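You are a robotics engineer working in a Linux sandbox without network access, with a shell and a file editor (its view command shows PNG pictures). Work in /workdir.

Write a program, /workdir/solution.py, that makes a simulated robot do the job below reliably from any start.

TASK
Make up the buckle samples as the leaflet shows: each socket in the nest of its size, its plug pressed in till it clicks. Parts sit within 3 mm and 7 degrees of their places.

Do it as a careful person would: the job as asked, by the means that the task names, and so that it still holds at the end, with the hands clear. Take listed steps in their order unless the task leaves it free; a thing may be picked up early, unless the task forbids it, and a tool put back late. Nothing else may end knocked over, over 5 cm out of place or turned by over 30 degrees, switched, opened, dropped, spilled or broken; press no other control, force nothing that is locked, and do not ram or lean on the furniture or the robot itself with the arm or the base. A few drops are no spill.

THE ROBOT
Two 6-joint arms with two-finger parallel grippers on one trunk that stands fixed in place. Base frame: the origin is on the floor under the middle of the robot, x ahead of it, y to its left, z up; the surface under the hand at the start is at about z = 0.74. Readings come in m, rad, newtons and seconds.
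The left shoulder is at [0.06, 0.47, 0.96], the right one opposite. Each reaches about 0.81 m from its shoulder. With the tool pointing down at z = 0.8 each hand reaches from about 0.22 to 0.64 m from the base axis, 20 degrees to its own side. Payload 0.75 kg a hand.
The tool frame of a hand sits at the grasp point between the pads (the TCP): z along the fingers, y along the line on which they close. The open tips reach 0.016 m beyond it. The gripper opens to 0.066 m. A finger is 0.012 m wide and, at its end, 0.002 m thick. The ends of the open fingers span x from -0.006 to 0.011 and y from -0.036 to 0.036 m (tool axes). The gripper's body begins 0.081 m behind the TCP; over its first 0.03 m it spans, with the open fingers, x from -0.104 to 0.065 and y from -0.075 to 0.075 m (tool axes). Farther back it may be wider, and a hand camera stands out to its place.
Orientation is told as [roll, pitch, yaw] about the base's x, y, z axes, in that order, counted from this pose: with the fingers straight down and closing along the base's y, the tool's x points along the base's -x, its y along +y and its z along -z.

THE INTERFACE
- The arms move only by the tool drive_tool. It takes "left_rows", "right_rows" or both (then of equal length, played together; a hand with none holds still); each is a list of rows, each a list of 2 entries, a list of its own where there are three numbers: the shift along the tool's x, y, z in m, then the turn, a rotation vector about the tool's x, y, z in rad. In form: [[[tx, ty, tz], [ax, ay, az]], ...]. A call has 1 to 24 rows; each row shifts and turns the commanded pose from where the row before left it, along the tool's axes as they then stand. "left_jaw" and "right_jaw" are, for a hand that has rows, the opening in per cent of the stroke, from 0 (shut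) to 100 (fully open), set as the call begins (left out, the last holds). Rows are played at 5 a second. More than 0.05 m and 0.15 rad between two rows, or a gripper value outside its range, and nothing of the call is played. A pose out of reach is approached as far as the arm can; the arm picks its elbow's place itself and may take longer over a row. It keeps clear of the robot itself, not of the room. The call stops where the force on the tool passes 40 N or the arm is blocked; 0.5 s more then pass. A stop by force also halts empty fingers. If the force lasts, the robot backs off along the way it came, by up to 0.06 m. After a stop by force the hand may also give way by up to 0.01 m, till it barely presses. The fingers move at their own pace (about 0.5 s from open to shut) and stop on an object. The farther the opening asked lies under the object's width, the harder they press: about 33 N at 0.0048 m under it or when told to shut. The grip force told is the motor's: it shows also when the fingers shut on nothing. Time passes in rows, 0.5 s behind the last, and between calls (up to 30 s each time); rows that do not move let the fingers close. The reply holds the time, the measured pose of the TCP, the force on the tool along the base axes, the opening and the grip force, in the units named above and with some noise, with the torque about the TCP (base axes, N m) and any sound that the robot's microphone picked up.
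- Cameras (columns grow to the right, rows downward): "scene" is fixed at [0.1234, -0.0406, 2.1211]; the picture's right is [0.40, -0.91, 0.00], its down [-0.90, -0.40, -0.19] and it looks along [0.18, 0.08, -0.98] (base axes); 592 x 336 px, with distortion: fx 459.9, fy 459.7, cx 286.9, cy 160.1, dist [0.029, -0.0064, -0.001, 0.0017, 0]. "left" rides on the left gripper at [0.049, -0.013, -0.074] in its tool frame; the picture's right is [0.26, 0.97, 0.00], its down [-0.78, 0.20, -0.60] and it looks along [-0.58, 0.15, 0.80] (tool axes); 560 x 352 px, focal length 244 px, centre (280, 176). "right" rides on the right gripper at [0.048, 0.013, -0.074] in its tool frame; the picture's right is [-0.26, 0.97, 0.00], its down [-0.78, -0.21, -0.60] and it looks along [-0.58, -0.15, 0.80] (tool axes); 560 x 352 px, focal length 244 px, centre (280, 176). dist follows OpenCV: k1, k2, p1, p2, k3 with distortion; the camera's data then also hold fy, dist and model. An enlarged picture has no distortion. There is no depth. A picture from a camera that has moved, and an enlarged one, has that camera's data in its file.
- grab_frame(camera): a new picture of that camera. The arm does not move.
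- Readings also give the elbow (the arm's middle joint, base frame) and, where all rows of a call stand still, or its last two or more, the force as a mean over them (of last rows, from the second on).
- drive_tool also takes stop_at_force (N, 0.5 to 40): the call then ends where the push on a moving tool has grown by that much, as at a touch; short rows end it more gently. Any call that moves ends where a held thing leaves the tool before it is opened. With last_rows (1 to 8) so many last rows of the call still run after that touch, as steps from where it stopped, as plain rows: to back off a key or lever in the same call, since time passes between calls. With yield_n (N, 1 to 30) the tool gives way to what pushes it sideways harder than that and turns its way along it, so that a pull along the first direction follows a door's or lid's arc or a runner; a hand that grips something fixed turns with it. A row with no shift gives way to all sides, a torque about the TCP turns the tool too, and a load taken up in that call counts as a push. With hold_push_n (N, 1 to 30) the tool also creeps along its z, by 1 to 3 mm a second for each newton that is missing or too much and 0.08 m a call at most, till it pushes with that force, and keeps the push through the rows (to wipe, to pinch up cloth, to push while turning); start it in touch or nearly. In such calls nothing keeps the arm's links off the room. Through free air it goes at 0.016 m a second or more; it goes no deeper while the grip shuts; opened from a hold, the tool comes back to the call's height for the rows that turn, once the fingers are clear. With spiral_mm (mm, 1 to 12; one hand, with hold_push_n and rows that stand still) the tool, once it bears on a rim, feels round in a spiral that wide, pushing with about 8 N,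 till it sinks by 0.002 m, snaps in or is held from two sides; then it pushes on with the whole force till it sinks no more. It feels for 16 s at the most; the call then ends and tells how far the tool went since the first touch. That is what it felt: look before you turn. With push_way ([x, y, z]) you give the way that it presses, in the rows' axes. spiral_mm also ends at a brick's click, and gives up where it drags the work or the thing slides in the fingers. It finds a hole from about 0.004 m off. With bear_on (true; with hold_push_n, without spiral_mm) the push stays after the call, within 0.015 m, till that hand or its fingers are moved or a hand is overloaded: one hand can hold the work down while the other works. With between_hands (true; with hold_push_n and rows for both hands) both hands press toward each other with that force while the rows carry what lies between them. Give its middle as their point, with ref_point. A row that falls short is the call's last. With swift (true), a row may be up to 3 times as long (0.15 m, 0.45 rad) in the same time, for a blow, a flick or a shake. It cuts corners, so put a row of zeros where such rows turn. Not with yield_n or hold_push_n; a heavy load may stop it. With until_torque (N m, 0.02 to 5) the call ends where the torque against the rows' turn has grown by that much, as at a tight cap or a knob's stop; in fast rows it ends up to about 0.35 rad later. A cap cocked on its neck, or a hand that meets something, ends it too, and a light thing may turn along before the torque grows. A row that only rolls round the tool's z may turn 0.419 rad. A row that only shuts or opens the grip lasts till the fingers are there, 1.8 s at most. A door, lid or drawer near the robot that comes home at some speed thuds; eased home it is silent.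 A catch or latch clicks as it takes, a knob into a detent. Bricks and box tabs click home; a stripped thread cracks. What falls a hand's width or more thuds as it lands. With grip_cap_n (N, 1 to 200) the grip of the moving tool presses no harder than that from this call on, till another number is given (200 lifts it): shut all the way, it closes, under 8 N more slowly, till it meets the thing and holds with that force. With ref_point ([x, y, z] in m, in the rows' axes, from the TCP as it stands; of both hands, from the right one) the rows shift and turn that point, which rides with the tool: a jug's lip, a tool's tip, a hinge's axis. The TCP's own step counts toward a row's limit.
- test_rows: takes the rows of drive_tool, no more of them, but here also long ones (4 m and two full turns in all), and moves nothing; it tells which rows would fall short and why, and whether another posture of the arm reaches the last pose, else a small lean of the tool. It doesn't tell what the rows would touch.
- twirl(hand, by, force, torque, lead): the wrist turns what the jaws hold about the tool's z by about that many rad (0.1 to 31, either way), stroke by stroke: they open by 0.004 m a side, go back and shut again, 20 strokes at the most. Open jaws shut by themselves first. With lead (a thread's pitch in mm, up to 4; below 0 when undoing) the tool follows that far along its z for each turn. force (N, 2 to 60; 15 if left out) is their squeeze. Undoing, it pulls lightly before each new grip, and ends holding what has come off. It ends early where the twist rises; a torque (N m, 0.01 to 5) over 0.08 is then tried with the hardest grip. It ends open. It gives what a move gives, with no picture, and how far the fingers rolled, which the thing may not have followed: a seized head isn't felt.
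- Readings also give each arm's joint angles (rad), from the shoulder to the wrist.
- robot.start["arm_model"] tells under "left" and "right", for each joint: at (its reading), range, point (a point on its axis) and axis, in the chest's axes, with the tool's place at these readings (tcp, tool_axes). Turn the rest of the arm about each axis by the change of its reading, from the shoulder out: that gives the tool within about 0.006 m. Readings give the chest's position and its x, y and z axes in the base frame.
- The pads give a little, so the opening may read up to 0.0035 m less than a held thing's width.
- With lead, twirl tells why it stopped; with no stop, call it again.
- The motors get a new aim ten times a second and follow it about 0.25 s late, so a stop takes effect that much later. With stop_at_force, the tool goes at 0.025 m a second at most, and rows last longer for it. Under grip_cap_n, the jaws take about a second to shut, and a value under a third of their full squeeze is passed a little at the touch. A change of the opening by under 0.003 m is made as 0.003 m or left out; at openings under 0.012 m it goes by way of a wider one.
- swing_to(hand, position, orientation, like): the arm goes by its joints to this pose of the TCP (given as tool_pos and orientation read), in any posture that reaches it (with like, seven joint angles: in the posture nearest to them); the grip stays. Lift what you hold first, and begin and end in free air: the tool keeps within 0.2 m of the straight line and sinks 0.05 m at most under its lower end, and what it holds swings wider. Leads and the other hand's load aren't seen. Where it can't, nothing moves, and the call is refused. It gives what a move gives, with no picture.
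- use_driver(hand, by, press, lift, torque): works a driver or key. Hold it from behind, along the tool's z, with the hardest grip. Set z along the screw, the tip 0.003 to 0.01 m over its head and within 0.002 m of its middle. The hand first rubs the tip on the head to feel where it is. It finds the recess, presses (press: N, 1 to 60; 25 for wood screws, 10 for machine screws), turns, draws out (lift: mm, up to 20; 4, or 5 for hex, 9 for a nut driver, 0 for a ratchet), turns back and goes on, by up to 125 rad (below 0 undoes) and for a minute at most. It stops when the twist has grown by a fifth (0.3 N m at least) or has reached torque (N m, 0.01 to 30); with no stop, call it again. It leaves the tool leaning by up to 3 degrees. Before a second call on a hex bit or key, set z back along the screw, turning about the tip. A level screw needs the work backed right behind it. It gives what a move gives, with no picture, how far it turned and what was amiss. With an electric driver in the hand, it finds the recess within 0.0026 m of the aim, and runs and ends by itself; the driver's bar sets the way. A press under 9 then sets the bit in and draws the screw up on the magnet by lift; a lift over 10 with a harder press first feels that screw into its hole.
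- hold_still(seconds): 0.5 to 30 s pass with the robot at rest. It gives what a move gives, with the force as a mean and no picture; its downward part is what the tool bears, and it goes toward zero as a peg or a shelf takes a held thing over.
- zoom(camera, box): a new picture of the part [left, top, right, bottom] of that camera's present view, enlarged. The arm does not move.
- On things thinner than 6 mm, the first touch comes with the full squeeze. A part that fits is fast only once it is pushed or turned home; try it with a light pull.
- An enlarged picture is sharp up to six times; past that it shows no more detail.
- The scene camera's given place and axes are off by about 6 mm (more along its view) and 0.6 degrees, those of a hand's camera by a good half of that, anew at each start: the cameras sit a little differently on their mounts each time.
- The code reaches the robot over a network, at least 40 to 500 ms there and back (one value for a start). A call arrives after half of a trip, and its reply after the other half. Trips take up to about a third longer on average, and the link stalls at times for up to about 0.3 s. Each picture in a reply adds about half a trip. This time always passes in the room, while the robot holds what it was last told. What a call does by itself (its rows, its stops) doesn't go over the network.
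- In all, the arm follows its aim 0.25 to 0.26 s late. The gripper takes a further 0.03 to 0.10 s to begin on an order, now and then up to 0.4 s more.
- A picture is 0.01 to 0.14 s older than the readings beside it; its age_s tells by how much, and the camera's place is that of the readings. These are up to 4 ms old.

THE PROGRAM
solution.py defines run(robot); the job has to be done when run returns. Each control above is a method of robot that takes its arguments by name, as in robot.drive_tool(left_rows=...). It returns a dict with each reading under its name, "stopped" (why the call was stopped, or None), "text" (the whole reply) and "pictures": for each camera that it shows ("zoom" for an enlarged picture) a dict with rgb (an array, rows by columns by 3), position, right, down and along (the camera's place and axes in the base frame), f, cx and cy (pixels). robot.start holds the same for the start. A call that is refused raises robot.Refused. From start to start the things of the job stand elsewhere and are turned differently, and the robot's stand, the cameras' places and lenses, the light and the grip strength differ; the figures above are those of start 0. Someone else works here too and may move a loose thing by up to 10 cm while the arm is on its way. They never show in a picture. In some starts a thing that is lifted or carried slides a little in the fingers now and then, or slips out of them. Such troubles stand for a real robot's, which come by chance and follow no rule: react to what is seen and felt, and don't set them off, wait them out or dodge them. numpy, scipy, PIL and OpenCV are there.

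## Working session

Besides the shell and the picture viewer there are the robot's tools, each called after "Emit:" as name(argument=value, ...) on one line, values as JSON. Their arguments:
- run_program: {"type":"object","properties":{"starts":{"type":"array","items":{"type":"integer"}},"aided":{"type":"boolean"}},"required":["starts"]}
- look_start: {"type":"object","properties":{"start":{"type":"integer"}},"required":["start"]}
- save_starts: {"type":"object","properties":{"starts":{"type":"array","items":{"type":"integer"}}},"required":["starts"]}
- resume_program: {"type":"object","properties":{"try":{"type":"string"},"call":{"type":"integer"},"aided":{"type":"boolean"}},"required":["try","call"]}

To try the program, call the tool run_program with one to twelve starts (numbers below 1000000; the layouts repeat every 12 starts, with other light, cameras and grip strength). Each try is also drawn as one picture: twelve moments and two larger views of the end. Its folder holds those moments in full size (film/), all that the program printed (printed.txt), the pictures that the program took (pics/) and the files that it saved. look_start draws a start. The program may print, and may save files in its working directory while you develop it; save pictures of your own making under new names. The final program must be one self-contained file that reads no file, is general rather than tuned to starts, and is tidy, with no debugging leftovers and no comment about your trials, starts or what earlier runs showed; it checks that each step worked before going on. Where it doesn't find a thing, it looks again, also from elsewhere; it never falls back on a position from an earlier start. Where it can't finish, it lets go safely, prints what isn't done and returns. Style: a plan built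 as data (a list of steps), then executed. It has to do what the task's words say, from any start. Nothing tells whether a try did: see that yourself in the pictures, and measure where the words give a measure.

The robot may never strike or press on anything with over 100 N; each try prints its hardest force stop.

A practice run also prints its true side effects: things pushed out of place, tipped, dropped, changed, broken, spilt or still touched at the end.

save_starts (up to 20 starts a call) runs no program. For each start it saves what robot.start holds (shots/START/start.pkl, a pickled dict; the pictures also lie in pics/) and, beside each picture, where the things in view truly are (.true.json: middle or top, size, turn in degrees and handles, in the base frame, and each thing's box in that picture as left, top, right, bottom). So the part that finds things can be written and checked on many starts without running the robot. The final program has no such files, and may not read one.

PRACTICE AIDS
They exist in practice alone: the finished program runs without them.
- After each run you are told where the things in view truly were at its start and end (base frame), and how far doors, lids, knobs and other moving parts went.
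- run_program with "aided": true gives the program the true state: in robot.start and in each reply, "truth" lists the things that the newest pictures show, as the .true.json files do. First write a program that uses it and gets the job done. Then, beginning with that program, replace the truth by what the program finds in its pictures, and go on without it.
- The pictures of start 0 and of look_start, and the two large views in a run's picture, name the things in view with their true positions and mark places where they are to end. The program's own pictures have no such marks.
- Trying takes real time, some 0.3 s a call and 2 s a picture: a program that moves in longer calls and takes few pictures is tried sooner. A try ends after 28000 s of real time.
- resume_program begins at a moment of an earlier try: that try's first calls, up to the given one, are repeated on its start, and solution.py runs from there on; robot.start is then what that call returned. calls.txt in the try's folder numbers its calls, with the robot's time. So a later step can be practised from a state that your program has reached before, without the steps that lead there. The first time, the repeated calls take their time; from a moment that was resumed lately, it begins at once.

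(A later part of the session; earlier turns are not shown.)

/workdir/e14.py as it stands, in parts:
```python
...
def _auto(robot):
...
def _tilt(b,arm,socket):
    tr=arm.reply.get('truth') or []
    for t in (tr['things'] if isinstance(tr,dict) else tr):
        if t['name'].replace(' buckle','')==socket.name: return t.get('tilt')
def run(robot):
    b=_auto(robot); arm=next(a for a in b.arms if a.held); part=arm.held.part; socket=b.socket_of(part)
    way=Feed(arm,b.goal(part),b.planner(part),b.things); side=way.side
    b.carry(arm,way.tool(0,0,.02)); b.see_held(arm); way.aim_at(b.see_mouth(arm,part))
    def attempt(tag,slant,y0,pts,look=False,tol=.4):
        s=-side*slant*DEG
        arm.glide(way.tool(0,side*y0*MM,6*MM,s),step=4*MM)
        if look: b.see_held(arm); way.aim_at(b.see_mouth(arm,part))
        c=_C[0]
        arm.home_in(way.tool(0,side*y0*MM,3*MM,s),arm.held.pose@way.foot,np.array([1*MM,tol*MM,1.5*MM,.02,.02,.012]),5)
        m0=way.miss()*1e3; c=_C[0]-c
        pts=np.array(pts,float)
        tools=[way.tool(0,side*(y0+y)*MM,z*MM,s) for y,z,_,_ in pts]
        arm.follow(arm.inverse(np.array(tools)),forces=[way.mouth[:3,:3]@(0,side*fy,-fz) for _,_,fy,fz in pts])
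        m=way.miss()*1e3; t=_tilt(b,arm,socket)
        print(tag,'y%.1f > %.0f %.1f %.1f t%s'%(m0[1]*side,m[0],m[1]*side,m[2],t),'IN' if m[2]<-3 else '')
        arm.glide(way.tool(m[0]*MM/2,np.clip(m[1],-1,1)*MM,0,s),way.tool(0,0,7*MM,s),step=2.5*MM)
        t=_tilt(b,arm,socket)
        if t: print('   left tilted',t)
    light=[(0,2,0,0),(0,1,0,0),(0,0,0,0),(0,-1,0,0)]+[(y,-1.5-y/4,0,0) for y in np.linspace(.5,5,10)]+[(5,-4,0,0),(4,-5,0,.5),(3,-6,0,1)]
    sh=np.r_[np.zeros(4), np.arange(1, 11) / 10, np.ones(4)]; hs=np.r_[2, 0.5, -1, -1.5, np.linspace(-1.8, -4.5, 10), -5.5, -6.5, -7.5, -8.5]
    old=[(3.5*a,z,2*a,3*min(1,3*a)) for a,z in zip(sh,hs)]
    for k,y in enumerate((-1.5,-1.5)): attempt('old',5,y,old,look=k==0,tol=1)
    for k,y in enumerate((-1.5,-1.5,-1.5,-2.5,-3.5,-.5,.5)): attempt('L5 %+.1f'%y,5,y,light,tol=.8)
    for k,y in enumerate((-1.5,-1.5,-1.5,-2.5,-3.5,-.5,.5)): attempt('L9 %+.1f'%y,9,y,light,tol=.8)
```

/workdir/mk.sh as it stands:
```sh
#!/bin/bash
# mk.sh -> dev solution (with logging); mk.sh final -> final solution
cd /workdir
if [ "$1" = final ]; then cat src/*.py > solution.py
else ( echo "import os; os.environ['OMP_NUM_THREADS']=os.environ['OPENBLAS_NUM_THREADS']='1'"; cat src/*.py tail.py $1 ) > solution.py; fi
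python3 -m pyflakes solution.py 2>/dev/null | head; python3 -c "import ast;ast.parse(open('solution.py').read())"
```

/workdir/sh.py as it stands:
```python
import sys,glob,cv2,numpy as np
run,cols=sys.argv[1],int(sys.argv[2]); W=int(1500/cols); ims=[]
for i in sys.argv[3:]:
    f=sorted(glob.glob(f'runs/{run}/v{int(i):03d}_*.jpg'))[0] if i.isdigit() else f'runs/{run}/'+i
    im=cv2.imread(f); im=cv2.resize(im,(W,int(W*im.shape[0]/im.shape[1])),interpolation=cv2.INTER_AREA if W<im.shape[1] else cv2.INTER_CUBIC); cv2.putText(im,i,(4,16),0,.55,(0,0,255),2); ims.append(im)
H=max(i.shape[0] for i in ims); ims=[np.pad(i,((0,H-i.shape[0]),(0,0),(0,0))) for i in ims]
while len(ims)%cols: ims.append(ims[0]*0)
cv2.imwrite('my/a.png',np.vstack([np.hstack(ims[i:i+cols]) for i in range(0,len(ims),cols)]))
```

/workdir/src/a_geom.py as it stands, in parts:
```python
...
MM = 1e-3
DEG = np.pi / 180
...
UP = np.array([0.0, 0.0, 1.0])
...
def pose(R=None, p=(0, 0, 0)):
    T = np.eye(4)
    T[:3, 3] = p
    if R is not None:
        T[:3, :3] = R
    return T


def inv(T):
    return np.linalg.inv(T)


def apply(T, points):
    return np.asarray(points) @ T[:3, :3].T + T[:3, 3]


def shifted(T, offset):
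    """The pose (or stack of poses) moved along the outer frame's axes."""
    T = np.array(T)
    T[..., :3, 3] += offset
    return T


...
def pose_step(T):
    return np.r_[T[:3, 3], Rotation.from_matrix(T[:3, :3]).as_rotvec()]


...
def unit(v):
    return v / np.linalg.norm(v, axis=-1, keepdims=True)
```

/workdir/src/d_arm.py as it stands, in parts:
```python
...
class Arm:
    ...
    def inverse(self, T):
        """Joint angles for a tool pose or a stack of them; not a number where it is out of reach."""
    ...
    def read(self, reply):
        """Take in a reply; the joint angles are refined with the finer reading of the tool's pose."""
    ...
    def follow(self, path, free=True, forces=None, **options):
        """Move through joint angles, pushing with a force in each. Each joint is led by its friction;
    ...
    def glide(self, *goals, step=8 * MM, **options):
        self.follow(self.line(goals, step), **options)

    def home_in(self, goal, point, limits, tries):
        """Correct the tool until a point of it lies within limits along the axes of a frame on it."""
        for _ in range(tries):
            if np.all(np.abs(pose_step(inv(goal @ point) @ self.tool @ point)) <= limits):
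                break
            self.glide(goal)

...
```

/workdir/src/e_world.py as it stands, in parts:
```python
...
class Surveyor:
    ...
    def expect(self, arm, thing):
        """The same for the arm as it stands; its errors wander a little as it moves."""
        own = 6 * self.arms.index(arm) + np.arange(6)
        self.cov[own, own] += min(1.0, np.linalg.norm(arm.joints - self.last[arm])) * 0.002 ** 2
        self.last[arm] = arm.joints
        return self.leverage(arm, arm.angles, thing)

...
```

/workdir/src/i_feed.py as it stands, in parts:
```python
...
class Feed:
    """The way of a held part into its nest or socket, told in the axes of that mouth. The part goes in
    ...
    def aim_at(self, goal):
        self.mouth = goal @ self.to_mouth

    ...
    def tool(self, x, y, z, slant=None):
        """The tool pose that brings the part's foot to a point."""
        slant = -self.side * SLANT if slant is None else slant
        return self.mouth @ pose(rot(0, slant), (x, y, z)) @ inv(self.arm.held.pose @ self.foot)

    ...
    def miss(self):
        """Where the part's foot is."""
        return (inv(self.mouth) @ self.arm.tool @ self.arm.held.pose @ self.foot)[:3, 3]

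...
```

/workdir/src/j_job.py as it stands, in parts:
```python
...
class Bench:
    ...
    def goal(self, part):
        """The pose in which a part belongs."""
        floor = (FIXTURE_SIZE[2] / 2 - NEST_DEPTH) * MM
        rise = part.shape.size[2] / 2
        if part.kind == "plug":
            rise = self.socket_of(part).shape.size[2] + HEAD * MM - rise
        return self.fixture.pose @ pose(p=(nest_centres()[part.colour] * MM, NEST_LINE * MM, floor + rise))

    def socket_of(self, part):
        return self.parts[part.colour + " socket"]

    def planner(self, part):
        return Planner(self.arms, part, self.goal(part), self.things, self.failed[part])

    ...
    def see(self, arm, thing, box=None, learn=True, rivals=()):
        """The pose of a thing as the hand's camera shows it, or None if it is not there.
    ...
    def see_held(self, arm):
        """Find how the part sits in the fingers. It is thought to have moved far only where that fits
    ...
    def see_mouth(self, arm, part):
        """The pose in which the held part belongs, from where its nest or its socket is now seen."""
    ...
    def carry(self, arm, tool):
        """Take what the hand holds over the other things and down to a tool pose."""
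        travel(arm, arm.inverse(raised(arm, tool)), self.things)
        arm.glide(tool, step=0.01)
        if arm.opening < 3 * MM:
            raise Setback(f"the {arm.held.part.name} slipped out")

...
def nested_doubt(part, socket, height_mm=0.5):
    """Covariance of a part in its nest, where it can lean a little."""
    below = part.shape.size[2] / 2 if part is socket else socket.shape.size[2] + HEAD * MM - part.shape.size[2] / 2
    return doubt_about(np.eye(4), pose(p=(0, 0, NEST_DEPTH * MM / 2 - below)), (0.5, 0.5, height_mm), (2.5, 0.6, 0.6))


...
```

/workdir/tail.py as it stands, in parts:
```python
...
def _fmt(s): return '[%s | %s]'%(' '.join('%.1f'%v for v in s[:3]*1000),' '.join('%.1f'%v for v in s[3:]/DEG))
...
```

Emit:
resume_program(try="033_start16", call=511, aided=true)

```text
start 16: the program ran to its end; ended at 1216 s after 92 calls; force stops 0; side effects: bk plug50 is still touched; picture: runs/037_start16/film.png
truly, at the start (base frame, m): white buckle socket middle [0.609, 0.065, 0.76], turned -110.0 degrees; red buckle socket middle [0.377, 0.191, 0.761], turned -99.0 degrees; blue buckle socket middle [0.51, 0.368, 0.762], turned -158.0 degrees; green buckle socket middle [0.617, -0.029, 0.764], turned -41.0 degrees; black buckle socket middle [0.472, -0.004, 0.766], turned 112.0 degrees; white buckle plug middle [0.483, -0.102, 0.745], turned 175.0 degrees; red buckle plug middle [0.463, -0.361, 0.746], turned -88.0 degrees; blue buckle plug middle [0.589, -0.244, 0.778], turned -77.0 degrees; green buckle plug middle [0.449, -0.278, 0.777], turned -77.0 degrees; black buckle plug middle [0.542, -0.255, 0.774], turned -77.0 degrees; plug holder middle [0.495, -0.267, 0.758], turned -77.0 degrees
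truly, at the end (base frame, m): white buckle socket middle [0.542, 0.131, 0.77], turned -90.0 degrees; red buckle socket middle [0.542, 0.08, 0.771], turned -90.0 degrees; blue buckle socket middle [0.542, 0.021, 0.772], turned 90.0 degrees; green buckle socket middle [0.542, -0.042, 0.774], turned -90.0 degrees; black buckle socket middle [0.542, -0.116, 0.776], turned 90.0 degrees; white buckle plug middle [0.542, 0.131, 0.79], turned 90.0 degrees; red buckle plug middle [0.542, 0.08, 0.791], turned -90.0 degrees; blue buckle plug middle [0.542, 0.021, 0.792], turned -91.0 degrees; green buckle plug middle [0.542, -0.042, 0.793], turned 90.0 degrees; black buckle plug middle [0.539, -0.115, 0.841], turned -90.0 degrees; plug holder middle [0.495, -0.267, 0.758], turned -77.0 degrees; buckle leaflet middle [0.769, -0.081, 0.873], turned -93.0 degrees; socket holder middle [0.551, 0.245, 0.748], turned -90.0 degrees
/workdir/runs/033_start16/state511.pkl 0.02
old y-1.2 > -0 4.8 -12.9 t6 IN
old y-1.4 > -1 5.2 -11.5 t6 IN
L5 -1.5 y-1.4 > -0 1.5 -4.6 t1 IN
   left tilted 1
L5 -1.5 y-1.4 > -2 2.9 -6.7 t3 IN
L5 -1.5 y-1.0 > -1 1.6 -5.4 t1 IN
L5 -2.5 y-2.5 > -1 -1.6 -1.6 t1 
L5 -3.5 y-3.3 > -1 -2.5 -1.5 t1 
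L5 -0.5 y-1.2 > -1 1.8 -5.3 t1 IN
L5 +0.5 y0.7 > -1 3.1 -6.0 t3 IN
L9 -1.5 y-2.2 > 1 1.8 -5.7 t2 IN
L9 -1.5 y-1.6 > 1 1.8 -4.6 t1 IN
L9 -1.5 y-1.7 > 0 3.0 -7.4 t4 IN
L9 -2.5 y-2.1 > 0 1.0 -6.3 t1 IN
L9 -3.5 y-4.1 > -1 -2.9 -1.8 t2 
L9 -0.5 y0.2 > -1 2.8 -5.3 t2 IN
L9 +0.5 y1.2 > -0 4.8 -6.3 t6 IN
   left tilted 1
```

Emit:
resume_program(try="033_start23", call=490, aided=true)

```text
start 23: the program ran to its end; ended at 1015 s after 100 calls; force stops 0; side effects: bk plug38 is still touched; picture: runs/038_start23/film.png
truly, at the start (base frame, m): white buckle socket middle [0.309, 0.193, 0.76], turned 27.0 degrees; red buckle socket middle [0.401, 0.06, 0.761], turned -25.0 degrees; blue buckle socket middle [0.447, -0.023, 0.762], turned 112.0 degrees; green buckle socket middle [0.657, 0.1, 0.764], turned 96.0 degrees; black buckle socket middle [0.447, 0.156, 0.766], turned -166.0 degrees; white buckle plug middle [0.389, -0.117, 0.745], turned -157.0 degrees; red buckle plug middle [0.515, -0.275, 0.746], turned -84.0 degrees; blue buckle plug middle [0.683, -0.159, 0.778], turned -82.0 degrees; green buckle plug middle [0.54, -0.18, 0.777], turned -82.0 degrees; black buckle plug middle [0.635, -0.166, 0.774], turned -82.0 degrees; plug holder middle [0.588, -0.173, 0.758], turned -82.0 degrees; socket holder middle [0.551, 0.295, 0.748], turned -90.0 degrees
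truly, at the end (base frame, m): white buckle socket middle [0.542, 0.181, 0.77], turned 90.0 degrees; red buckle socket middle [0.542, 0.13, 0.771], turned -91.0 degrees; blue buckle socket middle [0.542, 0.072, 0.772], turned 90.0 degrees; green buckle socket middle [0.542, 0.007, 0.774], turned 90.0 degrees; black buckle socket middle [0.447, 0.156, 0.766], turned -166.0 degrees; white buckle plug middle [0.542, 0.181, 0.79], turned 90.0 degrees; red buckle plug middle [0.542, 0.13, 0.791], turned 89.0 degrees; blue buckle plug middle [0.542, 0.072, 0.792], turned -90.0 degrees; green buckle plug middle [0.535, 0.009, 0.83], turned -90.0 degrees; black buckle plug middle [0.635, -0.166, 0.774], turned -82.0 degrees; plug holder middle [0.588, -0.173, 0.758], turned -82.0 degrees; buckle leaflet middle [0.835, 0.05, 0.873], turned -90.0 degrees; socket holder middle [0.551, 0.295, 0.748], turned -90.0 degrees
/workdir/runs/033_start23/state490.pkl 0.025
old y-2.1 > -3 3.4 -14.1 t7 IN
old y-1.9 > 0 3.5 -10.3 t6 IN
L5 -1.5 y-0.9 > -2 2.0 -6.9 t3 IN
L5 -1.5 y-2.4 > 0 2.5 -5.1 t4 IN
L5 -1.5 y-0.6 > -1 3.5 -8.0 t6 IN
L5 -2.5 y-1.7 > -1 2.9 -9.2 t5 IN
L5 -3.5 y-3.7 > 1 -4.4 -0.6 t1 
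L5 -0.5 y-1.0 > -0 2.0 -4.2 t3 IN
L5 +0.5 y0.8 > -0 3.0 -6.1 t5 IN
L9 -1.5 y-1.5 > -1 0.6 -6.7 t2 IN
L9 -1.5 y-1.9 > -2 2.4 -5.7 t5 IN
L9 -1.5 y-1.9 > -0 1.1 -6.0 t3 IN
L9 -2.5 y-2.3 > -1 1.8 -7.3 t4 IN
L9 -3.5 y-3.0 > 1 -4.9 -0.1 t0 
L9 -0.5 y-0.6 > -1 1.9 -2.7 t3 
L9 +0.5 y0.6 > 0 3.5 -4.9 t6 IN
```

```bash
cd /workdir; grep ' v[0-9]' runs/036_start23/log.txt | cut -c1-150; python3 sh.py 036_start23 2 5 7 8; python3 - <<'EOF'
import cv2; print(cv2.imread('/workdir/my/a.png').shape)
EOF
```

```text
c390    v1 see_held fit blue plug 0.76 597 [-0.0 -0.2 -0.0 | 0.5 -0.0 -0.1]
c390    v2 see_held search blue plug 0.76 597 [-0.0 -0.2 -0.0 | 0.5 -0.0 -0.1]
c391    v3 see search fixture 0.66 4 [0.0 0.1 0.1 | 0.0 -0.0 0.0]
c392    v4 see_mouth search blue socket 0.94 54 [-0.4 0.6 0.3 | -1.5 -0.3 0.0]
c394    v5 see_held fit blue plug 0.79 597 [-0.0 -0.1 -0.0 | 0.2 -0.0 -0.0]
c394    v6 see_held search blue plug 0.78 597 [-0.0 -0.1 -0.0 | 0.2 -0.0 0.0]
c395    v7 see search fixture 0.46 9 [0.0 0.0 0.0 | 0.0 -0.0 -0.0]
c396    v8 see_mouth search blue socket 0.84 134 [-0.4 0.5 -0.2 | -1.4 -0.3 0.0]
(942, 1500, 3)
```

View /workdir/my/a.png

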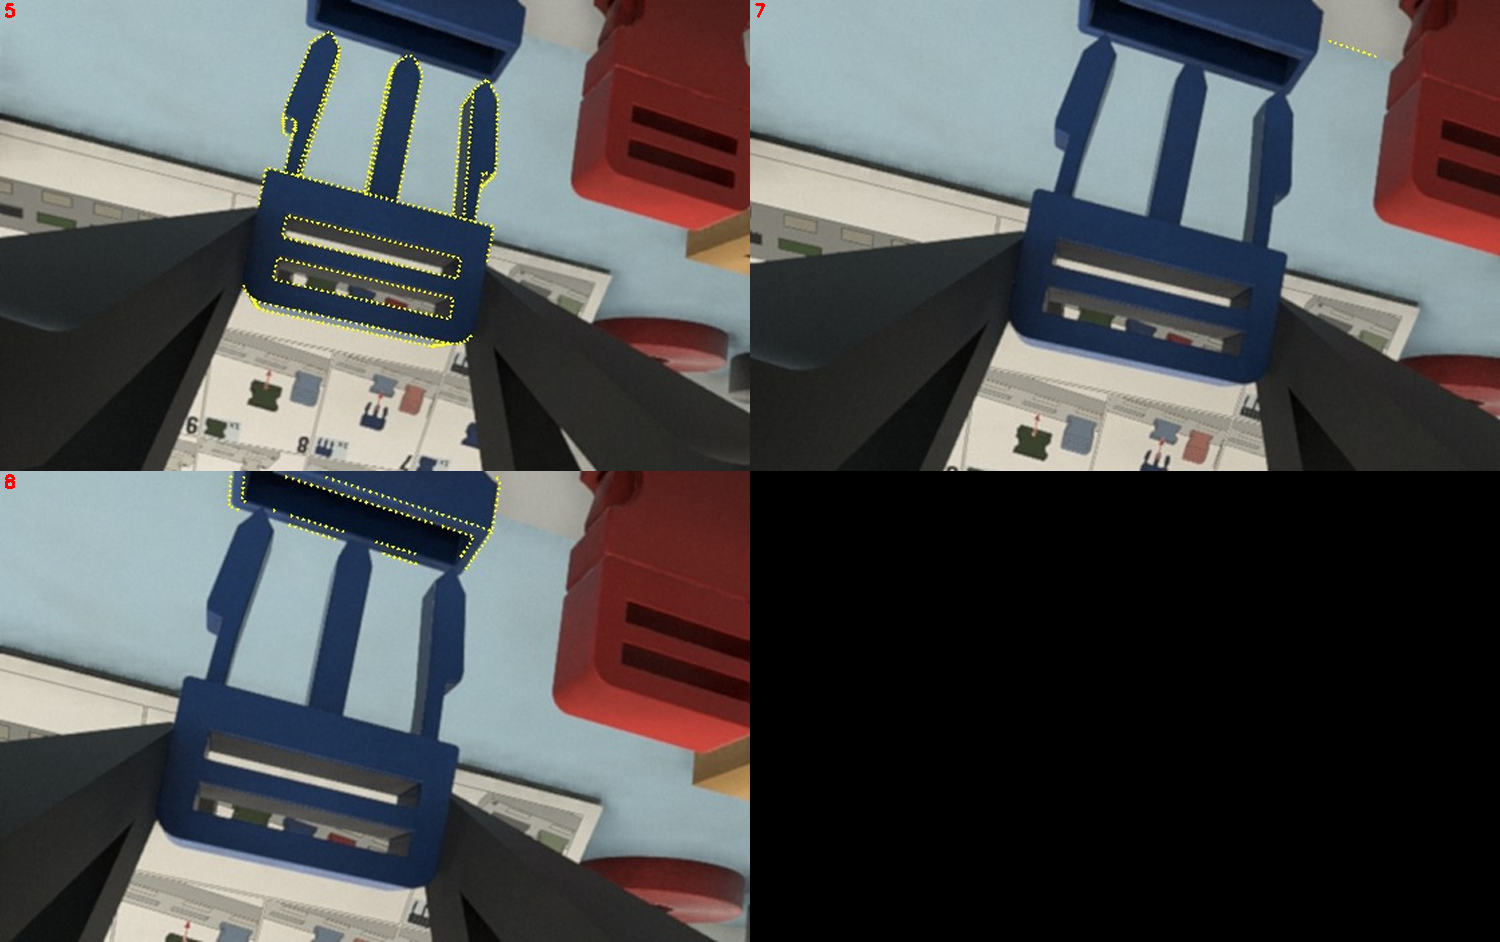

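```bash
cd /workdir; python3 - <<'EOF'
s=open('e14.py').read()
i=s.index("def run(robot)")
s=s[:i]+'''def _true(arm,part):
    tr=arm.reply.get('truth') or []
    for t in (tr['things'] if isinstance(tr,dict) else tr):
        if t['name'].replace(' buckle','')==part.name: return np.array(t['centre'])
    return np.full(3,np.nan)
'''
open('eb.py','w').write(s)
open('e15.py','w').write('''
def run(robot):
    b=_auto(robot); arm=next(a for a in b.arms if a.held); part=arm.held.part; socket=b.socket_of(part)
    way=Feed(arm,b.goal(part),b.planner(part),b.things); side=way.side
    b.carry(arm,way.tool(0,0,.02)); b.see_held(arm); way.aim_at(b.see_mouth(arm,part))
    f=lambda v:' '.join('%.1f'%x for x in v*1e3)
    print('nominal socket est-true',f(b.goal(socket)[:3,3]-_true(arm,socket)), 'fix',f(b.fixture.centre))
    E=[]
    for k,(x,y,z) in enumerate(((0,0,7),(1.3,-1.2,5),(-1.4,.7,6.3),(.5,1.6,4.6),(0,-.4,7.7),(.8,0,4))):
        arm.glide(way.tool(x*MM,y*MM,z*MM),step=4*MM)
        if k in(0,3):
            b.see_held(arm); way.aim_at(b.see_mouth(arm,part))
            print(' mouth-true',f(way.mouth[:3,3]-_true(arm,socket)-socket.shape.size*(0,0,.5)))
        E.append((arm.tool@arm.held.pose)[:3,3]-_true(arm,part))
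    print('plug est-true',f(np.nanmean(E,0)),'sd',f(np.nanstd(E,0)))
    print('hold',_fmt(pose_step(inv(arm.held.grasp.pose)@inv(arm.held.pose))), 'view dir',(arm.tool@arm.mount)[:3,2].round(2))
    home=arm.tool
    for back,up,x in((25,0,0),(50,0,0),(50,0,25),(80,5,0)):
        d=unit((arm.tool@arm.mount)[:3,2]*(1,1,0)); T=shifted(home,(-back*d+up*UP+x*np.cross(d,UP))*MM)
        try: arm.glide(T)
        except Setback as e: print(e); break
        seen,_,doubt=b.surveyor.expect(arm,b.fixture)
        F=b.see(arm,b.fixture,[0,0,560,352],learn=False); socket.doubt=nested_doubt(socket,socket); S=b.see(arm,socket,learn=False)
        print('back',back,x,'fix',F is not None and f(apply(F@inv(b.fixture.pose),b.goal(socket)[:3,3])-_true(arm,socket)),'sock top',S is not None and f(apply(S,socket.shape.size*(0,0,.5))-_true(arm,socket)-socket.shape.size*(0,0,.5)),'plug',f((arm.tool@arm.held.pose)[:3,3]-_true(arm,part)))
''')
EOF
./mk.sh "eb.py e15.py"
```

```text
(no output)
```

Emit:
resume_program(try="033_start23", call=386, aided=true)

```text
start 23: the program ran to its end; ended at 698 s after 30 calls; force stops 0; side effects: bk plug32 is still touched; picture: runs/039_start23/film.png
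truly, at the start (base frame, m): white buckle socket middle [0.309, 0.193, 0.76], turned 27.0 degrees; red buckle socket middle [0.401, 0.06, 0.761], turned -25.0 degrees; blue buckle socket middle [0.447, -0.023, 0.762], turned 112.0 degrees; green buckle socket middle [0.657, 0.1, 0.764], turned 96.0 degrees; black buckle socket middle [0.447, 0.156, 0.766], turned -166.0 degrees; white buckle plug middle [0.389, -0.117, 0.745], turned -157.0 degrees; red buckle plug middle [0.515, -0.275, 0.746], turned -84.0 degrees; blue buckle plug middle [0.683, -0.159, 0.778], turned -82.0 degrees; green buckle plug middle [0.54, -0.18, 0.777], turned -82.0 degrees; black buckle plug middle [0.635, -0.166, 0.774], turned -82.0 degrees; plug holder middle [0.588, -0.173, 0.758], turned -82.0 degrees; socket holder middle [0.551, 0.295, 0.748], turned -90.0 degrees
truly, at the end (base frame, m): white buckle socket middle [0.542, 0.181, 0.77], turned 90.0 degrees; red buckle socket middle [0.542, 0.13, 0.771], turned -91.0 degrees; blue buckle socket middle [0.542, 0.071, 0.772], turned 90.0 degrees; green buckle socket middle [0.305, -0.16, 0.764], turned -15.0 degrees; black buckle socket middle [0.447, 0.156, 0.766], turned -166.0 degrees; white buckle plug middle [0.542, 0.181, 0.79], turned 90.0 degrees; red buckle plug middle [0.542, 0.13, 0.791], turned 89.0 degrees; blue buckle plug middle [0.464, 0.059, 0.831], turned -91.0 degrees; green buckle plug middle [0.54, -0.18, 0.777], turned -82.0 degrees; black buckle plug middle [0.635, -0.166, 0.774], turned -82.0 degrees; socket holder middle [0.551, 0.295, 0.748], turned -90.0 degrees; plug holder middle [0.588, -0.173, 0.758], turned -82.0 degrees; buckle leaflet middle [0.835, 0.05, 0.873], turned -90.0 degrees
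/workdir/runs/033_start23/state386.pkl 0.017
nominal socket est-true -5.8 1.0 0.4 fix 527.8 50.5 751.0
 mouth-true -4.9 1.4 0.6
 mouth-true -5.1 1.5 0.1
plug est-true -4.6 1.7 -0.3 sd 0.2 0.1 0.2
hold [0.5 0.1 -1.1 | -0.0 -0.6 0.0] view dir [ 0.98  0.15 -0.14]
back 25 0 fix -5.5 2.4 0.6 sock top -4.3 1.9 -0.1 plug -4.4 1.0 0.5
back 50 0 fix -6.1 1.8 0.8 sock top -5.0 1.9 0.1 plug -4.5 1.2 -0.4
back 50 25 fix -6.1 1.8 0.9 sock top -3.9 2.3 -0.5 plug -4.0 1.0 -0.3
back 80 0 fix -6.2 2.0 0.6 sock top -4.6 1.8 -0.2 plug -4.3 1.1 -0.4
```

Emit:
resume_program(try="033_start21", call=130, aided=true)

```text
start 21: the program ran to its end; ended at 300 s after 31 calls; force stops 0; side effects: bk plug20 is still touched; picture: runs/040_start21/film.png
truly, at the start (base frame, m): white buckle socket middle [0.476, 0.266, 0.76], turned 179.0 degrees; red buckle socket middle [0.597, 0.3, 0.761], turned 127.0 degrees; blue buckle socket middle [0.358, 0.261, 0.762], turned 176.0 degrees; green buckle socket middle [0.408, 0.143, 0.764], turned -155.0 degrees; black buckle socket middle [0.593, 0.098, 0.766], turned -87.0 degrees; white buckle plug middle [0.45, -0.174, 0.745], turned -60.0 degrees; red buckle plug middle [0.432, -0.094, 0.746], turned -103.0 degrees; blue buckle plug middle [0.641, -0.369, 0.778], turned -119.0 degrees; green buckle plug middle [0.515, -0.3, 0.777], turned -119.0 degrees; black buckle plug middle [0.599, -0.346, 0.774], turned -119.0 degrees; socket holder middle [0.551, 0.195, 0.748], turned -90.0 degrees
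truly, at the end (base frame, m): white buckle socket middle [0.542, 0.081, 0.77], turned -90.0 degrees; red buckle socket middle [0.597, 0.3, 0.761], turned 127.0 degrees; blue buckle socket middle [0.358, 0.261, 0.762], turned 176.0 degrees; green buckle socket middle [0.408, 0.143, 0.764], turned -155.0 degrees; black buckle socket middle [0.593, 0.098, 0.766], turned -87.0 degrees; white buckle plug middle [0.466, 0.068, 0.824], turned 90.0 degrees; red buckle plug middle [0.432, -0.094, 0.746], turned -103.0 degrees; blue buckle plug middle [0.641, -0.369, 0.778], turned -119.0 degrees; green buckle plug middle [0.515, -0.3, 0.777], turned -119.0 degrees; black buckle plug middle [0.599, -0.346, 0.774], turned -119.0 degrees; socket holder middle [0.551, 0.195, 0.748], turned -90.0 degrees; buckle leaflet middle [0.819, -0.044, 0.873], turned -92.0 degrees; plug holder middle [0.557, -0.323, 0.758], turned -119.0 degrees
/workdir/runs/033_start21/state130.pkl 0.015
nominal socket est-true -0.8 -2.9 0.0 fix 531.8 -52.4 751.0
 mouth-true -0.0 -2.1 0.2
 mouth-true -0.1 -2.2 0.0
plug est-true 0.7 -2.2 -0.5 sd 0.3 0.3 0.2
hold [-0.0 -0.1 -1.6 | 0.0 -0.9 0.1] view dir [0.99 0.15 0.03]
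back 25 0 fix -0.6 -1.7 -0.3 sock top -0.2 -1.4 -0.7 plug 0.7 -2.0 -0.4
back 50 0 fix -0.1 -1.6 -0.1 sock top -0.6 -1.1 -0.5 plug 0.8 -1.4 -0.6
back 50 25 fix -0.7 -1.6 -0.2 sock top -0.3 -1.6 0.0 plug 0.3 -1.2 -0.8
back 80 0 fix -0.5 -0.9 -0.2 sock top -1.1 -0.5 -0.4 plug 1.1 -0.9 -0.8
```

Emit:
resume_program(try="033_start17", call=266, aided=true)

```text
start 17: the program ran to its end; ended at 502 s after 31 calls; force stops 0; side effects: bk plug25 is still touched; picture: runs/041_start17/film.png
truly, at the start (base frame, m): white buckle socket middle [0.445, -0.025, 0.76], turned 40.0 degrees; red buckle socket middle [0.638, 0.007, 0.761], turned -44.0 degrees; blue buckle socket middle [0.344, 0.075, 0.762], turned 176.0 degrees; green buckle socket middle [0.613, 0.09, 0.764], turned 107.0 degrees; black buckle socket middle [0.287, 0.212, 0.766], turned -26.0 degrees; white buckle plug middle [0.491, -0.271, 0.745], turned 85.0 degrees; red buckle plug middle [0.422, 0.107, 0.746], turned 121.0 degrees; blue buckle plug middle [0.66, -0.174, 0.778], turned -90.0 degrees; green buckle plug middle [0.516, -0.174, 0.777], turned -90.0 degrees; black buckle plug middle [0.612, -0.174, 0.774], turned -90.0 degrees; plug holder middle [0.564, -0.174, 0.758], turned -90.0 degrees; socket holder middle [0.551, 0.295, 0.748], turned -90.0 degrees
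truly, at the end (base frame, m): white buckle socket middle [0.542, 0.181, 0.77], turned 90.0 degrees; red buckle socket middle [0.542, 0.129, 0.771], turned -90.0 degrees; blue buckle socket middle [0.344, 0.075, 0.762], turned 176.0 degrees; green buckle socket middle [0.613, 0.09, 0.764], turned 107.0 degrees; black buckle socket middle [0.287, 0.212, 0.766], turned -26.0 degrees; white buckle plug middle [0.542, 0.181, 0.79], turned 90.0 degrees; red buckle plug middle [0.463, 0.117, 0.825], turned 89.0 degrees; blue buckle plug middle [0.66, -0.174, 0.778], turned -90.0 degrees; green buckle plug middle [0.516, -0.174, 0.777], turned -90.0 degrees; black buckle plug middle [0.612, -0.174, 0.774], turned -90.0 degrees; socket holder middle [0.551, 0.295, 0.748], turned -90.0 degrees; plug holder middle [0.564, -0.174, 0.758], turned -90.0 degrees; buckle leaflet middle [0.819, 0.025, 0.873], turned -93.0 degrees
/workdir/runs/033_start17/state266.pkl 0.025
nominal socket est-true -4.3 0.8 0.0 fix 528.7 50.9 751.0
 mouth-true -3.0 0.8 1.0
 mouth-true -2.9 0.8 1.3
plug est-true -1.7 1.1 1.4 sd 0.2 0.3 0.3
hold [0.3 0.0 0.6 | 0.7 0.4 0.3] view dir [0.93 0.13 0.35]
back 25 0 fix False sock top -2.6 1.3 1.3 plug -2.0 1.0 1.2
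back 50 0 fix False sock top -2.2 1.6 1.3 plug -2.1 1.1 1.2
back 50 25 fix -3.2 1.7 2.1 sock top -1.4 2.3 1.3 plug -1.5 1.2 1.5
back 80 0 fix -3.1 1.9 2.0 sock top -2.2 1.6 1.5 plug -1.3 1.3 1.3
```

```bash
cd /workdir; cat > e16.py <<'EOF'

def run(robot):
    b=_auto(robot); arm=next(a for a in b.arms if a.held); part=arm.held.part; socket=b.socket_of(part)
    way=Feed(arm,b.goal(part),b.planner(part),b.things); side=way.side
    b.carry(arm,way.tool(0,0,.02)); b.see_held(arm); way.aim_at(b.see_mouth(arm,part))
    def attempt(slant,y0,lift,step,down,look=False):
        s=-side*slant*DEG
        T=lambda x,y,z:way.tool(x*MM,side*y*MM,z*MM,s)
        M=lambda:way.miss()*1e3*(1,side,1)
        arm.glide(T(0,y0,6),step=4*MM)
        if look: b.see_held(arm); way.aim_at(b.see_mouth(arm,part))
        arm.home_in(T(0,y0,3),arm.held.pose@way.foot,np.array([1*MM,.8*MM,1.5*MM,.02,.02,.012]),4)
        out=['s%d l%.1f y%.1f:'%(slant,lift,M()[1])]; z=0; aim=y0; f=np.zeros(2); x,y,_=M()
        for k in range(8):
            pts=[(x,y,z+lift),(x/2,(y+aim)/2,z+lift),(0,aim,z+lift/2)]+[(0,aim,z-d) for d in np.linspace(.5,down,4)]
            F=[(0,0,0)]*2+[(f[0]*a,side*f[1]*a,-a) for a in np.linspace(0,1,5)]
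            arm.follow(arm.inverse(np.array([T(*p) for p in pts])),forces=np.array(F)@way.mouth[:3,:3].T)
            x,y,z=M(); out.append('%.1f/%.1f/%s'%(y,z,_tilt(b,arm,socket)))
            if z<-3 or y>6.5: break
            f=np.clip(f+.25*np.array([-x,aim-y]),-1.5,1.5); aim+=step
        print(*out,'x%.0f'%x,'IN' if z<-3 else 'no')
        arm.glide(T(x/2,np.clip(y,-1,2),0),T(0,0,7),step=2.5*MM)
    for k,(sl,y0,l) in enumerate(((7,-1.5,.8),(7,-1.5,.8),(7,-3,.8),(7,0,.8),(7,-1.5,0),(7,-1.5,0),(7,-3,0),(4,-1.5,.8),(4,-1.5,.8),(11,-1.5,.8),(11,-1.5,.8))): attempt(sl,y0,l,1.2,4,look=k==0)
EOF
./mk.sh "eb.py e16.py"
```

```text
(no output)
```

Emit:
resume_program(try="033_start23", call=386, aided=true)

```text
start 23: the program ran to its end; ended at 856 s after 106 calls; force stops 0; side effects: bk plug32 is still touched; picture: runs/042_start23/film.png
truly, at the start (base frame, m): white buckle socket middle [0.309, 0.193, 0.76], turned 27.0 degrees; red buckle socket middle [0.401, 0.06, 0.761], turned -25.0 degrees; blue buckle socket middle [0.447, -0.023, 0.762], turned 112.0 degrees; green buckle socket middle [0.657, 0.1, 0.764], turned 96.0 degrees; black buckle socket middle [0.447, 0.156, 0.766], turned -166.0 degrees; white buckle plug middle [0.389, -0.117, 0.745], turned -157.0 degrees; red buckle plug middle [0.515, -0.275, 0.746], turned -84.0 degrees; blue buckle plug middle [0.683, -0.159, 0.778], turned -82.0 degrees; green buckle plug middle [0.54, -0.18, 0.777], turned -82.0 degrees; black buckle plug middle [0.635, -0.166, 0.774], turned -82.0 degrees; plug holder middle [0.588, -0.173, 0.758], turned -82.0 degrees; socket holder middle [0.551, 0.295, 0.748], turned -90.0 degrees
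truly, at the end (base frame, m): white buckle socket middle [0.542, 0.181, 0.77], turned 90.0 degrees; red buckle socket middle [0.542, 0.13, 0.771], turned -91.0 degrees; blue buckle socket middle [0.542, 0.072, 0.772], turned 90.0 degrees; green buckle socket middle [0.305, -0.16, 0.764], turned -15.0 degrees; black buckle socket middle [0.447, 0.156, 0.766], turned -166.0 degrees; white buckle plug middle [0.542, 0.181, 0.79], turned 90.0 degrees; red buckle plug middle [0.542, 0.13, 0.791], turned 89.0 degrees; blue buckle plug middle [0.546, 0.07, 0.828], turned -90.0 degrees; green buckle plug middle [0.54, -0.18, 0.777], turned -82.0 degrees; black buckle plug middle [0.635, -0.166, 0.774], turned -82.0 degrees; socket holder middle [0.551, 0.295, 0.748], turned -90.0 degrees; plug holder middle [0.588, -0.173, 0.758], turned -82.0 degrees; buckle leaflet middle [0.835, 0.05, 0.873], turned -90.0 degrees
/workdir/runs/033_start23/state386.pkl 0.017
s7 l0.8 y-1.5: 1.3/0.2/3 0.8/-0.2/1 0.5/-6.4/0 x1 IN
s7 l0.8 y-0.8: -1.0/-0.3/0 1.2/-0.7/0 0.6/-2.7/0 3.6/-3.9/4 x-1 IN
s7 l0.8 y-3.5: -2.3/-0.4/0 -0.9/0.2/4 -0.9/-0.7/0 0.3/-4.2/1 x2 IN
s7 l0.8 y-0.2: 0.7/-2.9/0 2.2/-5.2/2 x1 IN
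s7 l0.0 y-2.5: 0.4/0.1/3 -0.1/-0.4/1 1.9/-0.3/3 -0.2/-7.1/0 x-0 IN
s7 l0.0 y-1.1: -1.7/-0.4/0 1.6/-0.0/5 1.1/-0.1/4 3.3/0.4/7 4.1/-0.2/1 6.9/-0.2/4 x-1 no
s7 l0.0 y-3.6: -1.5/0.2/0 0.6/0.5/0 -0.2/-0.9/0 2.0/0.3/1 2.7/0.4/0 3.1/0.2/0 5.2/0.8/0 6.6/1.0/0 x-2 no
s4 l0.8 y-1.2: 0.0/-0.5/0 -1.2/-3.1/2 x0 IN
s4 l0.8 y-1.3: -0.3/-0.0/1 -0.1/-0.5/0 1.4/-0.1/2 3.3/0.3/6 4.9/-0.1/2 6.0/-0.0/2 6.1/-0.2/3 7.5/-0.3/4 x-0 no
s11 l0.8 y-2.3: -0.2/-0.1/1 -0.3/-0.6/0 2.3/-4.0/2 x1 IN
s11 l0.8 y-2.1: -0.4/-0.2/1 2.0/-1.6/0 1.0/-6.8/1 x1 IN
```

Emit:
resume_program(try="033_start21", call=130, aided=true)

```text
start 21: the program ran to its end; ended at 441 s after 97 calls; force stops 0; side effects: bk plug20 is still touched; picture: runs/043_start21/film.png
truly, at the start (base frame, m): white buckle socket middle [0.476, 0.266, 0.76], turned 179.0 degrees; red buckle socket middle [0.597, 0.3, 0.761], turned 127.0 degrees; blue buckle socket middle [0.358, 0.261, 0.762], turned 176.0 degrees; green buckle socket middle [0.408, 0.143, 0.764], turned -155.0 degrees; black buckle socket middle [0.593, 0.098, 0.766], turned -87.0 degrees; white buckle plug middle [0.45, -0.174, 0.745], turned -60.0 degrees; red buckle plug middle [0.432, -0.094, 0.746], turned -103.0 degrees; blue buckle plug middle [0.641, -0.369, 0.778], turned -119.0 degrees; green buckle plug middle [0.515, -0.3, 0.777], turned -119.0 degrees; black buckle plug middle [0.599, -0.346, 0.774], turned -119.0 degrees; socket holder middle [0.551, 0.195, 0.748], turned -90.0 degrees
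truly, at the end (base frame, m): white buckle socket middle [0.542, 0.081, 0.77], turned -89.0 degrees; red buckle socket middle [0.597, 0.3, 0.761], turned 127.0 degrees; blue buckle socket middle [0.358, 0.261, 0.762], turned 176.0 degrees; green buckle socket middle [0.408, 0.143, 0.764], turned -155.0 degrees; black buckle socket middle [0.593, 0.098, 0.766], turned -87.0 degrees; white buckle plug middle [0.547, 0.083, 0.82], turned 90.0 degrees; red buckle plug middle [0.432, -0.094, 0.746], turned -103.0 degrees; blue buckle plug middle [0.641, -0.369, 0.778], turned -119.0 degrees; green buckle plug middle [0.515, -0.3, 0.777], turned -119.0 degrees; black buckle plug middle [0.599, -0.346, 0.774], turned -119.0 degrees; socket holder middle [0.551, 0.195, 0.748], turned -90.0 degrees; buckle leaflet middle [0.819, -0.044, 0.873], turned -92.0 degrees; red webbing roll middle [0.856, 0.29, 0.752], turned 90.0 degrees; plug holder middle [0.557, -0.323, 0.758], turned -119.0 degrees
/workdir/runs/033_start21/state130.pkl 0.015
s7 l0.8 y-3.2: -0.6/-0.8/3 0.4/-0.8/3 0.8/-1.0/4 1.9/-6.1/2 x0 IN
s7 l0.8 y-1.3: -0.7/-1.0/0 -0.9/-0.9/1 -0.5/-6.5/1 x1 IN
s7 l0.8 y-2.8: -3.1/-0.8/1 -1.3/-0.5/4 0.2/-0.4/6 -0.9/-6.1/2 x1 IN
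s7 l0.8 y0.1: 0.1/-1.1/1 0.2/-8.1/0 x-0 IN
s7 l0.0 y-2.4: 0.3/-1.1/2 0.2/-5.9/0 x0 IN
s7 l0.0 y-2.4: 0.8/-0.7/0 2.4/-1.3/1 2.3/-6.1/3 x-1 IN
s7 l0.0 y-3.3: -1.9/-0.6/1 -2.1/-0.9/0 0.7/-1.0/2 1.3/-3.3/0 x0 IN
s4 l0.8 y-0.7: -1.1/-0.8/1 -0.0/-0.6/3 -1.5/-7.0/4 x1 IN
s4 l0.8 y-2.0: 0.3/-0.5/4 -0.8/-7.6/2 x-1 IN
s11 l0.8 y-1.3: -0.6/-1.4/0 0.6/-1.7/1 -0.4/-8.3/2 x2 IN
s11 l0.8 y-2.0: -0.6/-1.1/2 1.0/-1.2/3 -0.7/-8.4/3 x2 IN
```

Emit:
resume_program(try="033_start16", call=511, aided=true)

```text
start 16: the program ran to its end; ended at 1242 s after 109 calls; force stops 0; side effects: bk plug50 is still touched; picture: runs/044_start16/film.png
truly, at the start (base frame, m): white buckle socket middle [0.609, 0.065, 0.76], turned -110.0 degrees; red buckle socket middle [0.377, 0.191, 0.761], turned -99.0 degrees; blue buckle socket middle [0.51, 0.368, 0.762], turned -158.0 degrees; green buckle socket middle [0.617, -0.029, 0.764], turned -41.0 degrees; black buckle socket middle [0.472, -0.004, 0.766], turned 112.0 degrees; white buckle plug middle [0.483, -0.102, 0.745], turned 175.0 degrees; red buckle plug middle [0.463, -0.361, 0.746], turned -88.0 degrees; blue buckle plug middle [0.589, -0.244, 0.778], turned -77.0 degrees; green buckle plug middle [0.449, -0.278, 0.777], turned -77.0 degrees; black buckle plug middle [0.542, -0.255, 0.774], turned -77.0 degrees; plug holder middle [0.495, -0.267, 0.758], turned -77.0 degrees
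truly, at the end (base frame, m): white buckle socket middle [0.542, 0.131, 0.77], turned -90.0 degrees; red buckle socket middle [0.542, 0.08, 0.771], turned -90.0 degrees; blue buckle socket middle [0.542, 0.021, 0.772], turned 90.0 degrees; green buckle socket middle [0.542, -0.042, 0.774], turned -90.0 degrees; black buckle socket middle [0.542, -0.116, 0.776], turned 90.0 degrees; white buckle plug middle [0.542, 0.131, 0.79], turned 90.0 degrees; red buckle plug middle [0.542, 0.08, 0.791], turned -90.0 degrees; blue buckle plug middle [0.542, 0.021, 0.792], turned -91.0 degrees; green buckle plug middle [0.542, -0.042, 0.793], turned 90.0 degrees; black buckle plug middle [0.537, -0.115, 0.835], turned -90.0 degrees; plug holder middle [0.495, -0.267, 0.758], turned -77.0 degrees; buckle leaflet middle [0.769, -0.081, 0.873], turned -93.0 degrees; socket holder middle [0.551, 0.245, 0.748], turned -90.0 degrees
/workdir/runs/033_start16/state511.pkl 0.02
s7 l0.8 y-1.8: -4.2/-1.4/3 -4.0/-1.3/3 -2.6/-1.3/1 4.7/-8.6/5 x-0 IN
s7 l0.8 y-2.9: 3.8/-10.7/5 x-1 IN
s7 l0.8 y-2.9: -5.4/-1.0/3 -5.7/-1.1/2 -2.0/-1.2/1 -3.1/-1.4/3 5.1/-8.6/6 x-0 IN
s7 l0.8 y0.1: 0.9/-4.2/0 x0 IN
s7 l0.0 y-2.5: -1.5/-1.3/0 -2.1/-1.5/1 -3.1/-1.5/3 4.2/-6.7/5 x0 IN
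s7 l0.0 y-0.9: -3.5/-1.1/1 -4.6/-1.1/2 -3.6/-1.1/2 -2.4/-1.5/2 -1.5/-1.4/1 5.0/-8.9/6 x-0 IN
s7 l0.0 y-3.2: -5.4/-0.9/2 -5.0/-0.7/1 -5.0/-0.8/1 -3.9/-1.1/1 -2.5/-1.5/1 -1.3/-1.4/1 5.4/-7.3/6 x0 IN
s4 l0.8 y-0.8: -3.1/-1.0/1 -3.7/-1.3/2 -3.3/-1.1/1 -0.5/-1.4/0 5.5/-7.2/6 x1 IN
s4 l0.8 y-2.3: -2.1/-1.4/1 -3.4/-1.5/3 -2.8/-1.3/2 -0.9/-1.4/1 5.8/-7.7/6 x1 IN
s11 l0.8 y-1.2: -3.1/-1.4/1 -4.6/-1.5/2 -2.4/-1.6/1 4.7/-8.0/6 x-1 IN
s11 l0.8 y-2.1: -3.5/-1.2/1 -5.3/-1.2/3 -3.1/-1.4/1 -2.1/-1.6/2 3.2/-7.1/4 x-0 IN
```

```bash
cd /workdir; sed -i "s#_WANT=\[#_WANT=['033_start14/state208','033_start16/state382',#" eb.py; python3 - <<'EOF'
s=open('e16.py').read()
s=s.replace("def attempt(slant,y0,lift,step,down,look=False):","def attempt(slant,y0,lift,step,down,fz,look=False):")
s=s.replace("side*f[1]*a,-a)","side*f[1]*a,-fz*max(0,1.5*a-.5))").replace("'s%d l%.1f y%.1f:'%(slant,lift,M()[1])","'s%d d%.1f y%.1f:'%(slant,down,M()[1])")
i=s.index("    for k,(sl")
s=s[:i]+'''    S=10 if part.kind=='plug' else 5
    for k,(y0,d,fz) in enumerate(((-1.5,1.5,2.5),(-1.5,1.5,2.5),(-3,1.5,2.5),(0,1.5,2.5),(1,1.5,2.5),(-1.5,2.5,2),(-1.5,2.5,2),(-3,2.5,2),(0,2.5,2),(1,2.5,2))): attempt(S,y0,.8,1.1,d,fz,look=k==0)
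'''
open('e16.py','w').write(s)
EOF
./mk.sh "eb.py e16.py"
```

```text
(no output)
```

Emit:
resume_program(try="033_start23", call=386, aided=true)

```text
start 23: the program ran to its end; ended at 844 s after 100 calls; force stops 0; side effects: bk plug32 is still touched; picture: runs/045_start23/film.png
truly, at the start (base frame, m): white buckle socket middle [0.309, 0.193, 0.76], turned 27.0 degrees; red buckle socket middle [0.401, 0.06, 0.761], turned -25.0 degrees; blue buckle socket middle [0.447, -0.023, 0.762], turned 112.0 degrees; green buckle socket middle [0.657, 0.1, 0.764], turned 96.0 degrees; black buckle socket middle [0.447, 0.156, 0.766], turned -166.0 degrees; white buckle plug middle [0.389, -0.117, 0.745], turned -157.0 degrees; red buckle plug middle [0.515, -0.275, 0.746], turned -84.0 degrees; blue buckle plug middle [0.683, -0.159, 0.778], turned -82.0 degrees; green buckle plug middle [0.54, -0.18, 0.777], turned -82.0 degrees; black buckle plug middle [0.635, -0.166, 0.774], turned -82.0 degrees; plug holder middle [0.588, -0.173, 0.758], turned -82.0 degrees; socket holder middle [0.551, 0.295, 0.748], turned -90.0 degrees
truly, at the end (base frame, m): white buckle socket middle [0.542, 0.181, 0.77], turned 90.0 degrees; red buckle socket middle [0.542, 0.13, 0.771], turned -91.0 degrees; blue buckle socket middle [0.542, 0.072, 0.772], turned 90.0 degrees; green buckle socket middle [0.305, -0.16, 0.764], turned -15.0 degrees; black buckle socket middle [0.447, 0.156, 0.766], turned -166.0 degrees; white buckle plug middle [0.542, 0.181, 0.79], turned 90.0 degrees; red buckle plug middle [0.542, 0.13, 0.791], turned 89.0 degrees; blue buckle plug middle [0.546, 0.071, 0.826], turned -90.0 degrees; green buckle plug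 middle [0.54, -0.18, 0.777], turned -82.0 degrees; black buckle plug middle [0.635, -0.166, 0.774], turned -82.0 degrees; socket holder middle [0.551, 0.295, 0.748], turned -90.0 degrees; plug holder middle [0.588, -0.173, 0.758], turned -82.0 degrees; buckle leaflet middle [0.835, 0.05, 0.873], turned -90.0 degrees
/workdir/runs/033_start23/state386.pkl 0.017
s10 d1.5 y-2.1: -1.4/-0.4/0 -0.4/-2.6/0 0.5/-5.2/0 x-0 IN
s10 d1.5 y-1.8: -0.5/1.4/0 -0.1/-0.7/0 1.4/-0.8/0 3.6/0.1/1 4.0/0.1/0 3.9/0.1/0 5.9/-0.2/0 7.0/-0.1/0 x-1 no
s10 d1.5 y-3.3: -3.1/1.8/0 -1.0/1.2/0 -1.8/-0.4/0 -0.6/-0.8/1 1.1/-0.3/0 1.6/-1.9/0 3.1/-2.3/2 5.3/-1.5/5 x1 no
s10 d1.5 y-0.7: -0.0/-1.6/0 0.6/-3.7/0 x-1 IN
s10 d1.5 y0.8: 1.5/1.3/0 3.4/0.1/1 3.8/0.1/0 4.5/0.3/0 5.3/0.1/0 5.5/0.0/0 7.9/-0.3/0 x-0 no
s10 d2.5 y-0.1: -1.3/0.7/0 1.5/-0.9/0 1.2/-1.4/0 2.1/-3.6/2 x0 IN
s10 d2.5 y-1.5: -2.3/-0.3/0 -0.2/-1.9/0 -0.1/-4.0/0 x0 IN
s10 d2.5 y-3.1: -2.7/-0.5/0 -1.5/-0.3/2 0.5/-0.8/2 1.0/-5.7/2 x3 IN
s10 d2.5 y0.0: 0.7/-1.0/0 1.6/-2.7/0 2.0/-7.8/2 x1 IN
s10 d2.5 y1.6: 0.7/-2.4/0 2.9/-5.2/3 x1 IN
```

Emit:
resume_program(try="033_start16", call=511, aided=true)

```text
start 16: the program ran to its end; ended at 1186 s after 82 calls; force stops 0; side effects: bk plug50 is still touched; picture: runs/046_start16/film.png
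truly, at the start (base frame, m): white buckle socket middle [0.609, 0.065, 0.76], turned -110.0 degrees; red buckle socket middle [0.377, 0.191, 0.761], turned -99.0 degrees; blue buckle socket middle [0.51, 0.368, 0.762], turned -158.0 degrees; green buckle socket middle [0.617, -0.029, 0.764], turned -41.0 degrees; black buckle socket middle [0.472, -0.004, 0.766], turned 112.0 degrees; white buckle plug middle [0.483, -0.102, 0.745], turned 175.0 degrees; red buckle plug middle [0.463, -0.361, 0.746], turned -88.0 degrees; blue buckle plug middle [0.589, -0.244, 0.778], turned -77.0 degrees; green buckle plug middle [0.449, -0.278, 0.777], turned -77.0 degrees; black buckle plug middle [0.542, -0.255, 0.774], turned -77.0 degrees; plug holder middle [0.495, -0.267, 0.758], turned -77.0 degrees
truly, at the end (base frame, m): white buckle socket middle [0.542, 0.131, 0.77], turned -90.0 degrees; red buckle socket middle [0.542, 0.08, 0.771], turned -90.0 degrees; blue buckle socket middle [0.542, 0.021, 0.772], turned 90.0 degrees; green buckle socket middle [0.542, -0.042, 0.774], turned -90.0 degrees; black buckle socket middle [0.542, -0.116, 0.776], turned 90.0 degrees; white buckle plug middle [0.542, 0.131, 0.79], turned 90.0 degrees; red buckle plug middle [0.542, 0.08, 0.791], turned -90.0 degrees; blue buckle plug middle [0.542, 0.021, 0.792], turned -91.0 degrees; green buckle plug middle [0.542, -0.042, 0.793], turned 90.0 degrees; black buckle plug middle [0.536, -0.116, 0.835], turned -90.0 degrees; plug holder middle [0.495, -0.267, 0.758], turned -77.0 degrees; buckle leaflet middle [0.769, -0.081, 0.873], turned -93.0 degrees; socket holder middle [0.551, 0.245, 0.748], turned -90.0 degrees
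/workdir/runs/033_start16/state511.pkl 0.02
s10 d1.5 y-1.6: -1.7/-0.1/0 -0.2/-2.5/0 1.3/-5.4/2 x0 IN
s10 d1.5 y-1.6: -2.3/-0.4/0 -2.9/-1.2/1 -1.5/-1.3/1 3.0/-5.3/4 x-0 IN
s10 d1.5 y-3.1: -4.2/-0.9/1 -5.3/-0.7/2 -2.9/-1.1/1 -3.2/-1.3/1 4.9/-6.4/6 x1 IN
s10 d1.5 y0.3: -1.0/-0.5/0 0.5/-2.5/0 4.5/-6.7/6 x-1 IN
s10 d1.5 y1.2: 1.4/-0.1/0 0.1/0.1/0 2.2/-1.1/1 4.9/-2.7/5 4.2/-3.0/4 x-0 IN
s10 d2.5 y-1.5: -1.4/-1.5/0 -2.2/-1.6/1 -2.9/-1.2/2 -1.7/-1.4/2 3.7/-5.9/5 x-0 IN
s10 d2.5 y-1.9: -2.6/-1.0/1 -2.9/-1.2/2 -2.3/-1.2/1 4.4/-6.8/5 x1 IN
s10 d2.5 y-3.4: -4.2/-0.7/0 -4.1/-1.3/3 -2.5/-1.0/1 4.8/-7.9/6 x-1 IN
s10 d2.5 y0.4: 2.7/-4.9/3 x0 IN
s10 d2.5 y0.8: 1.4/-2.4/1 2.2/-4.7/3 x-0 IN
```

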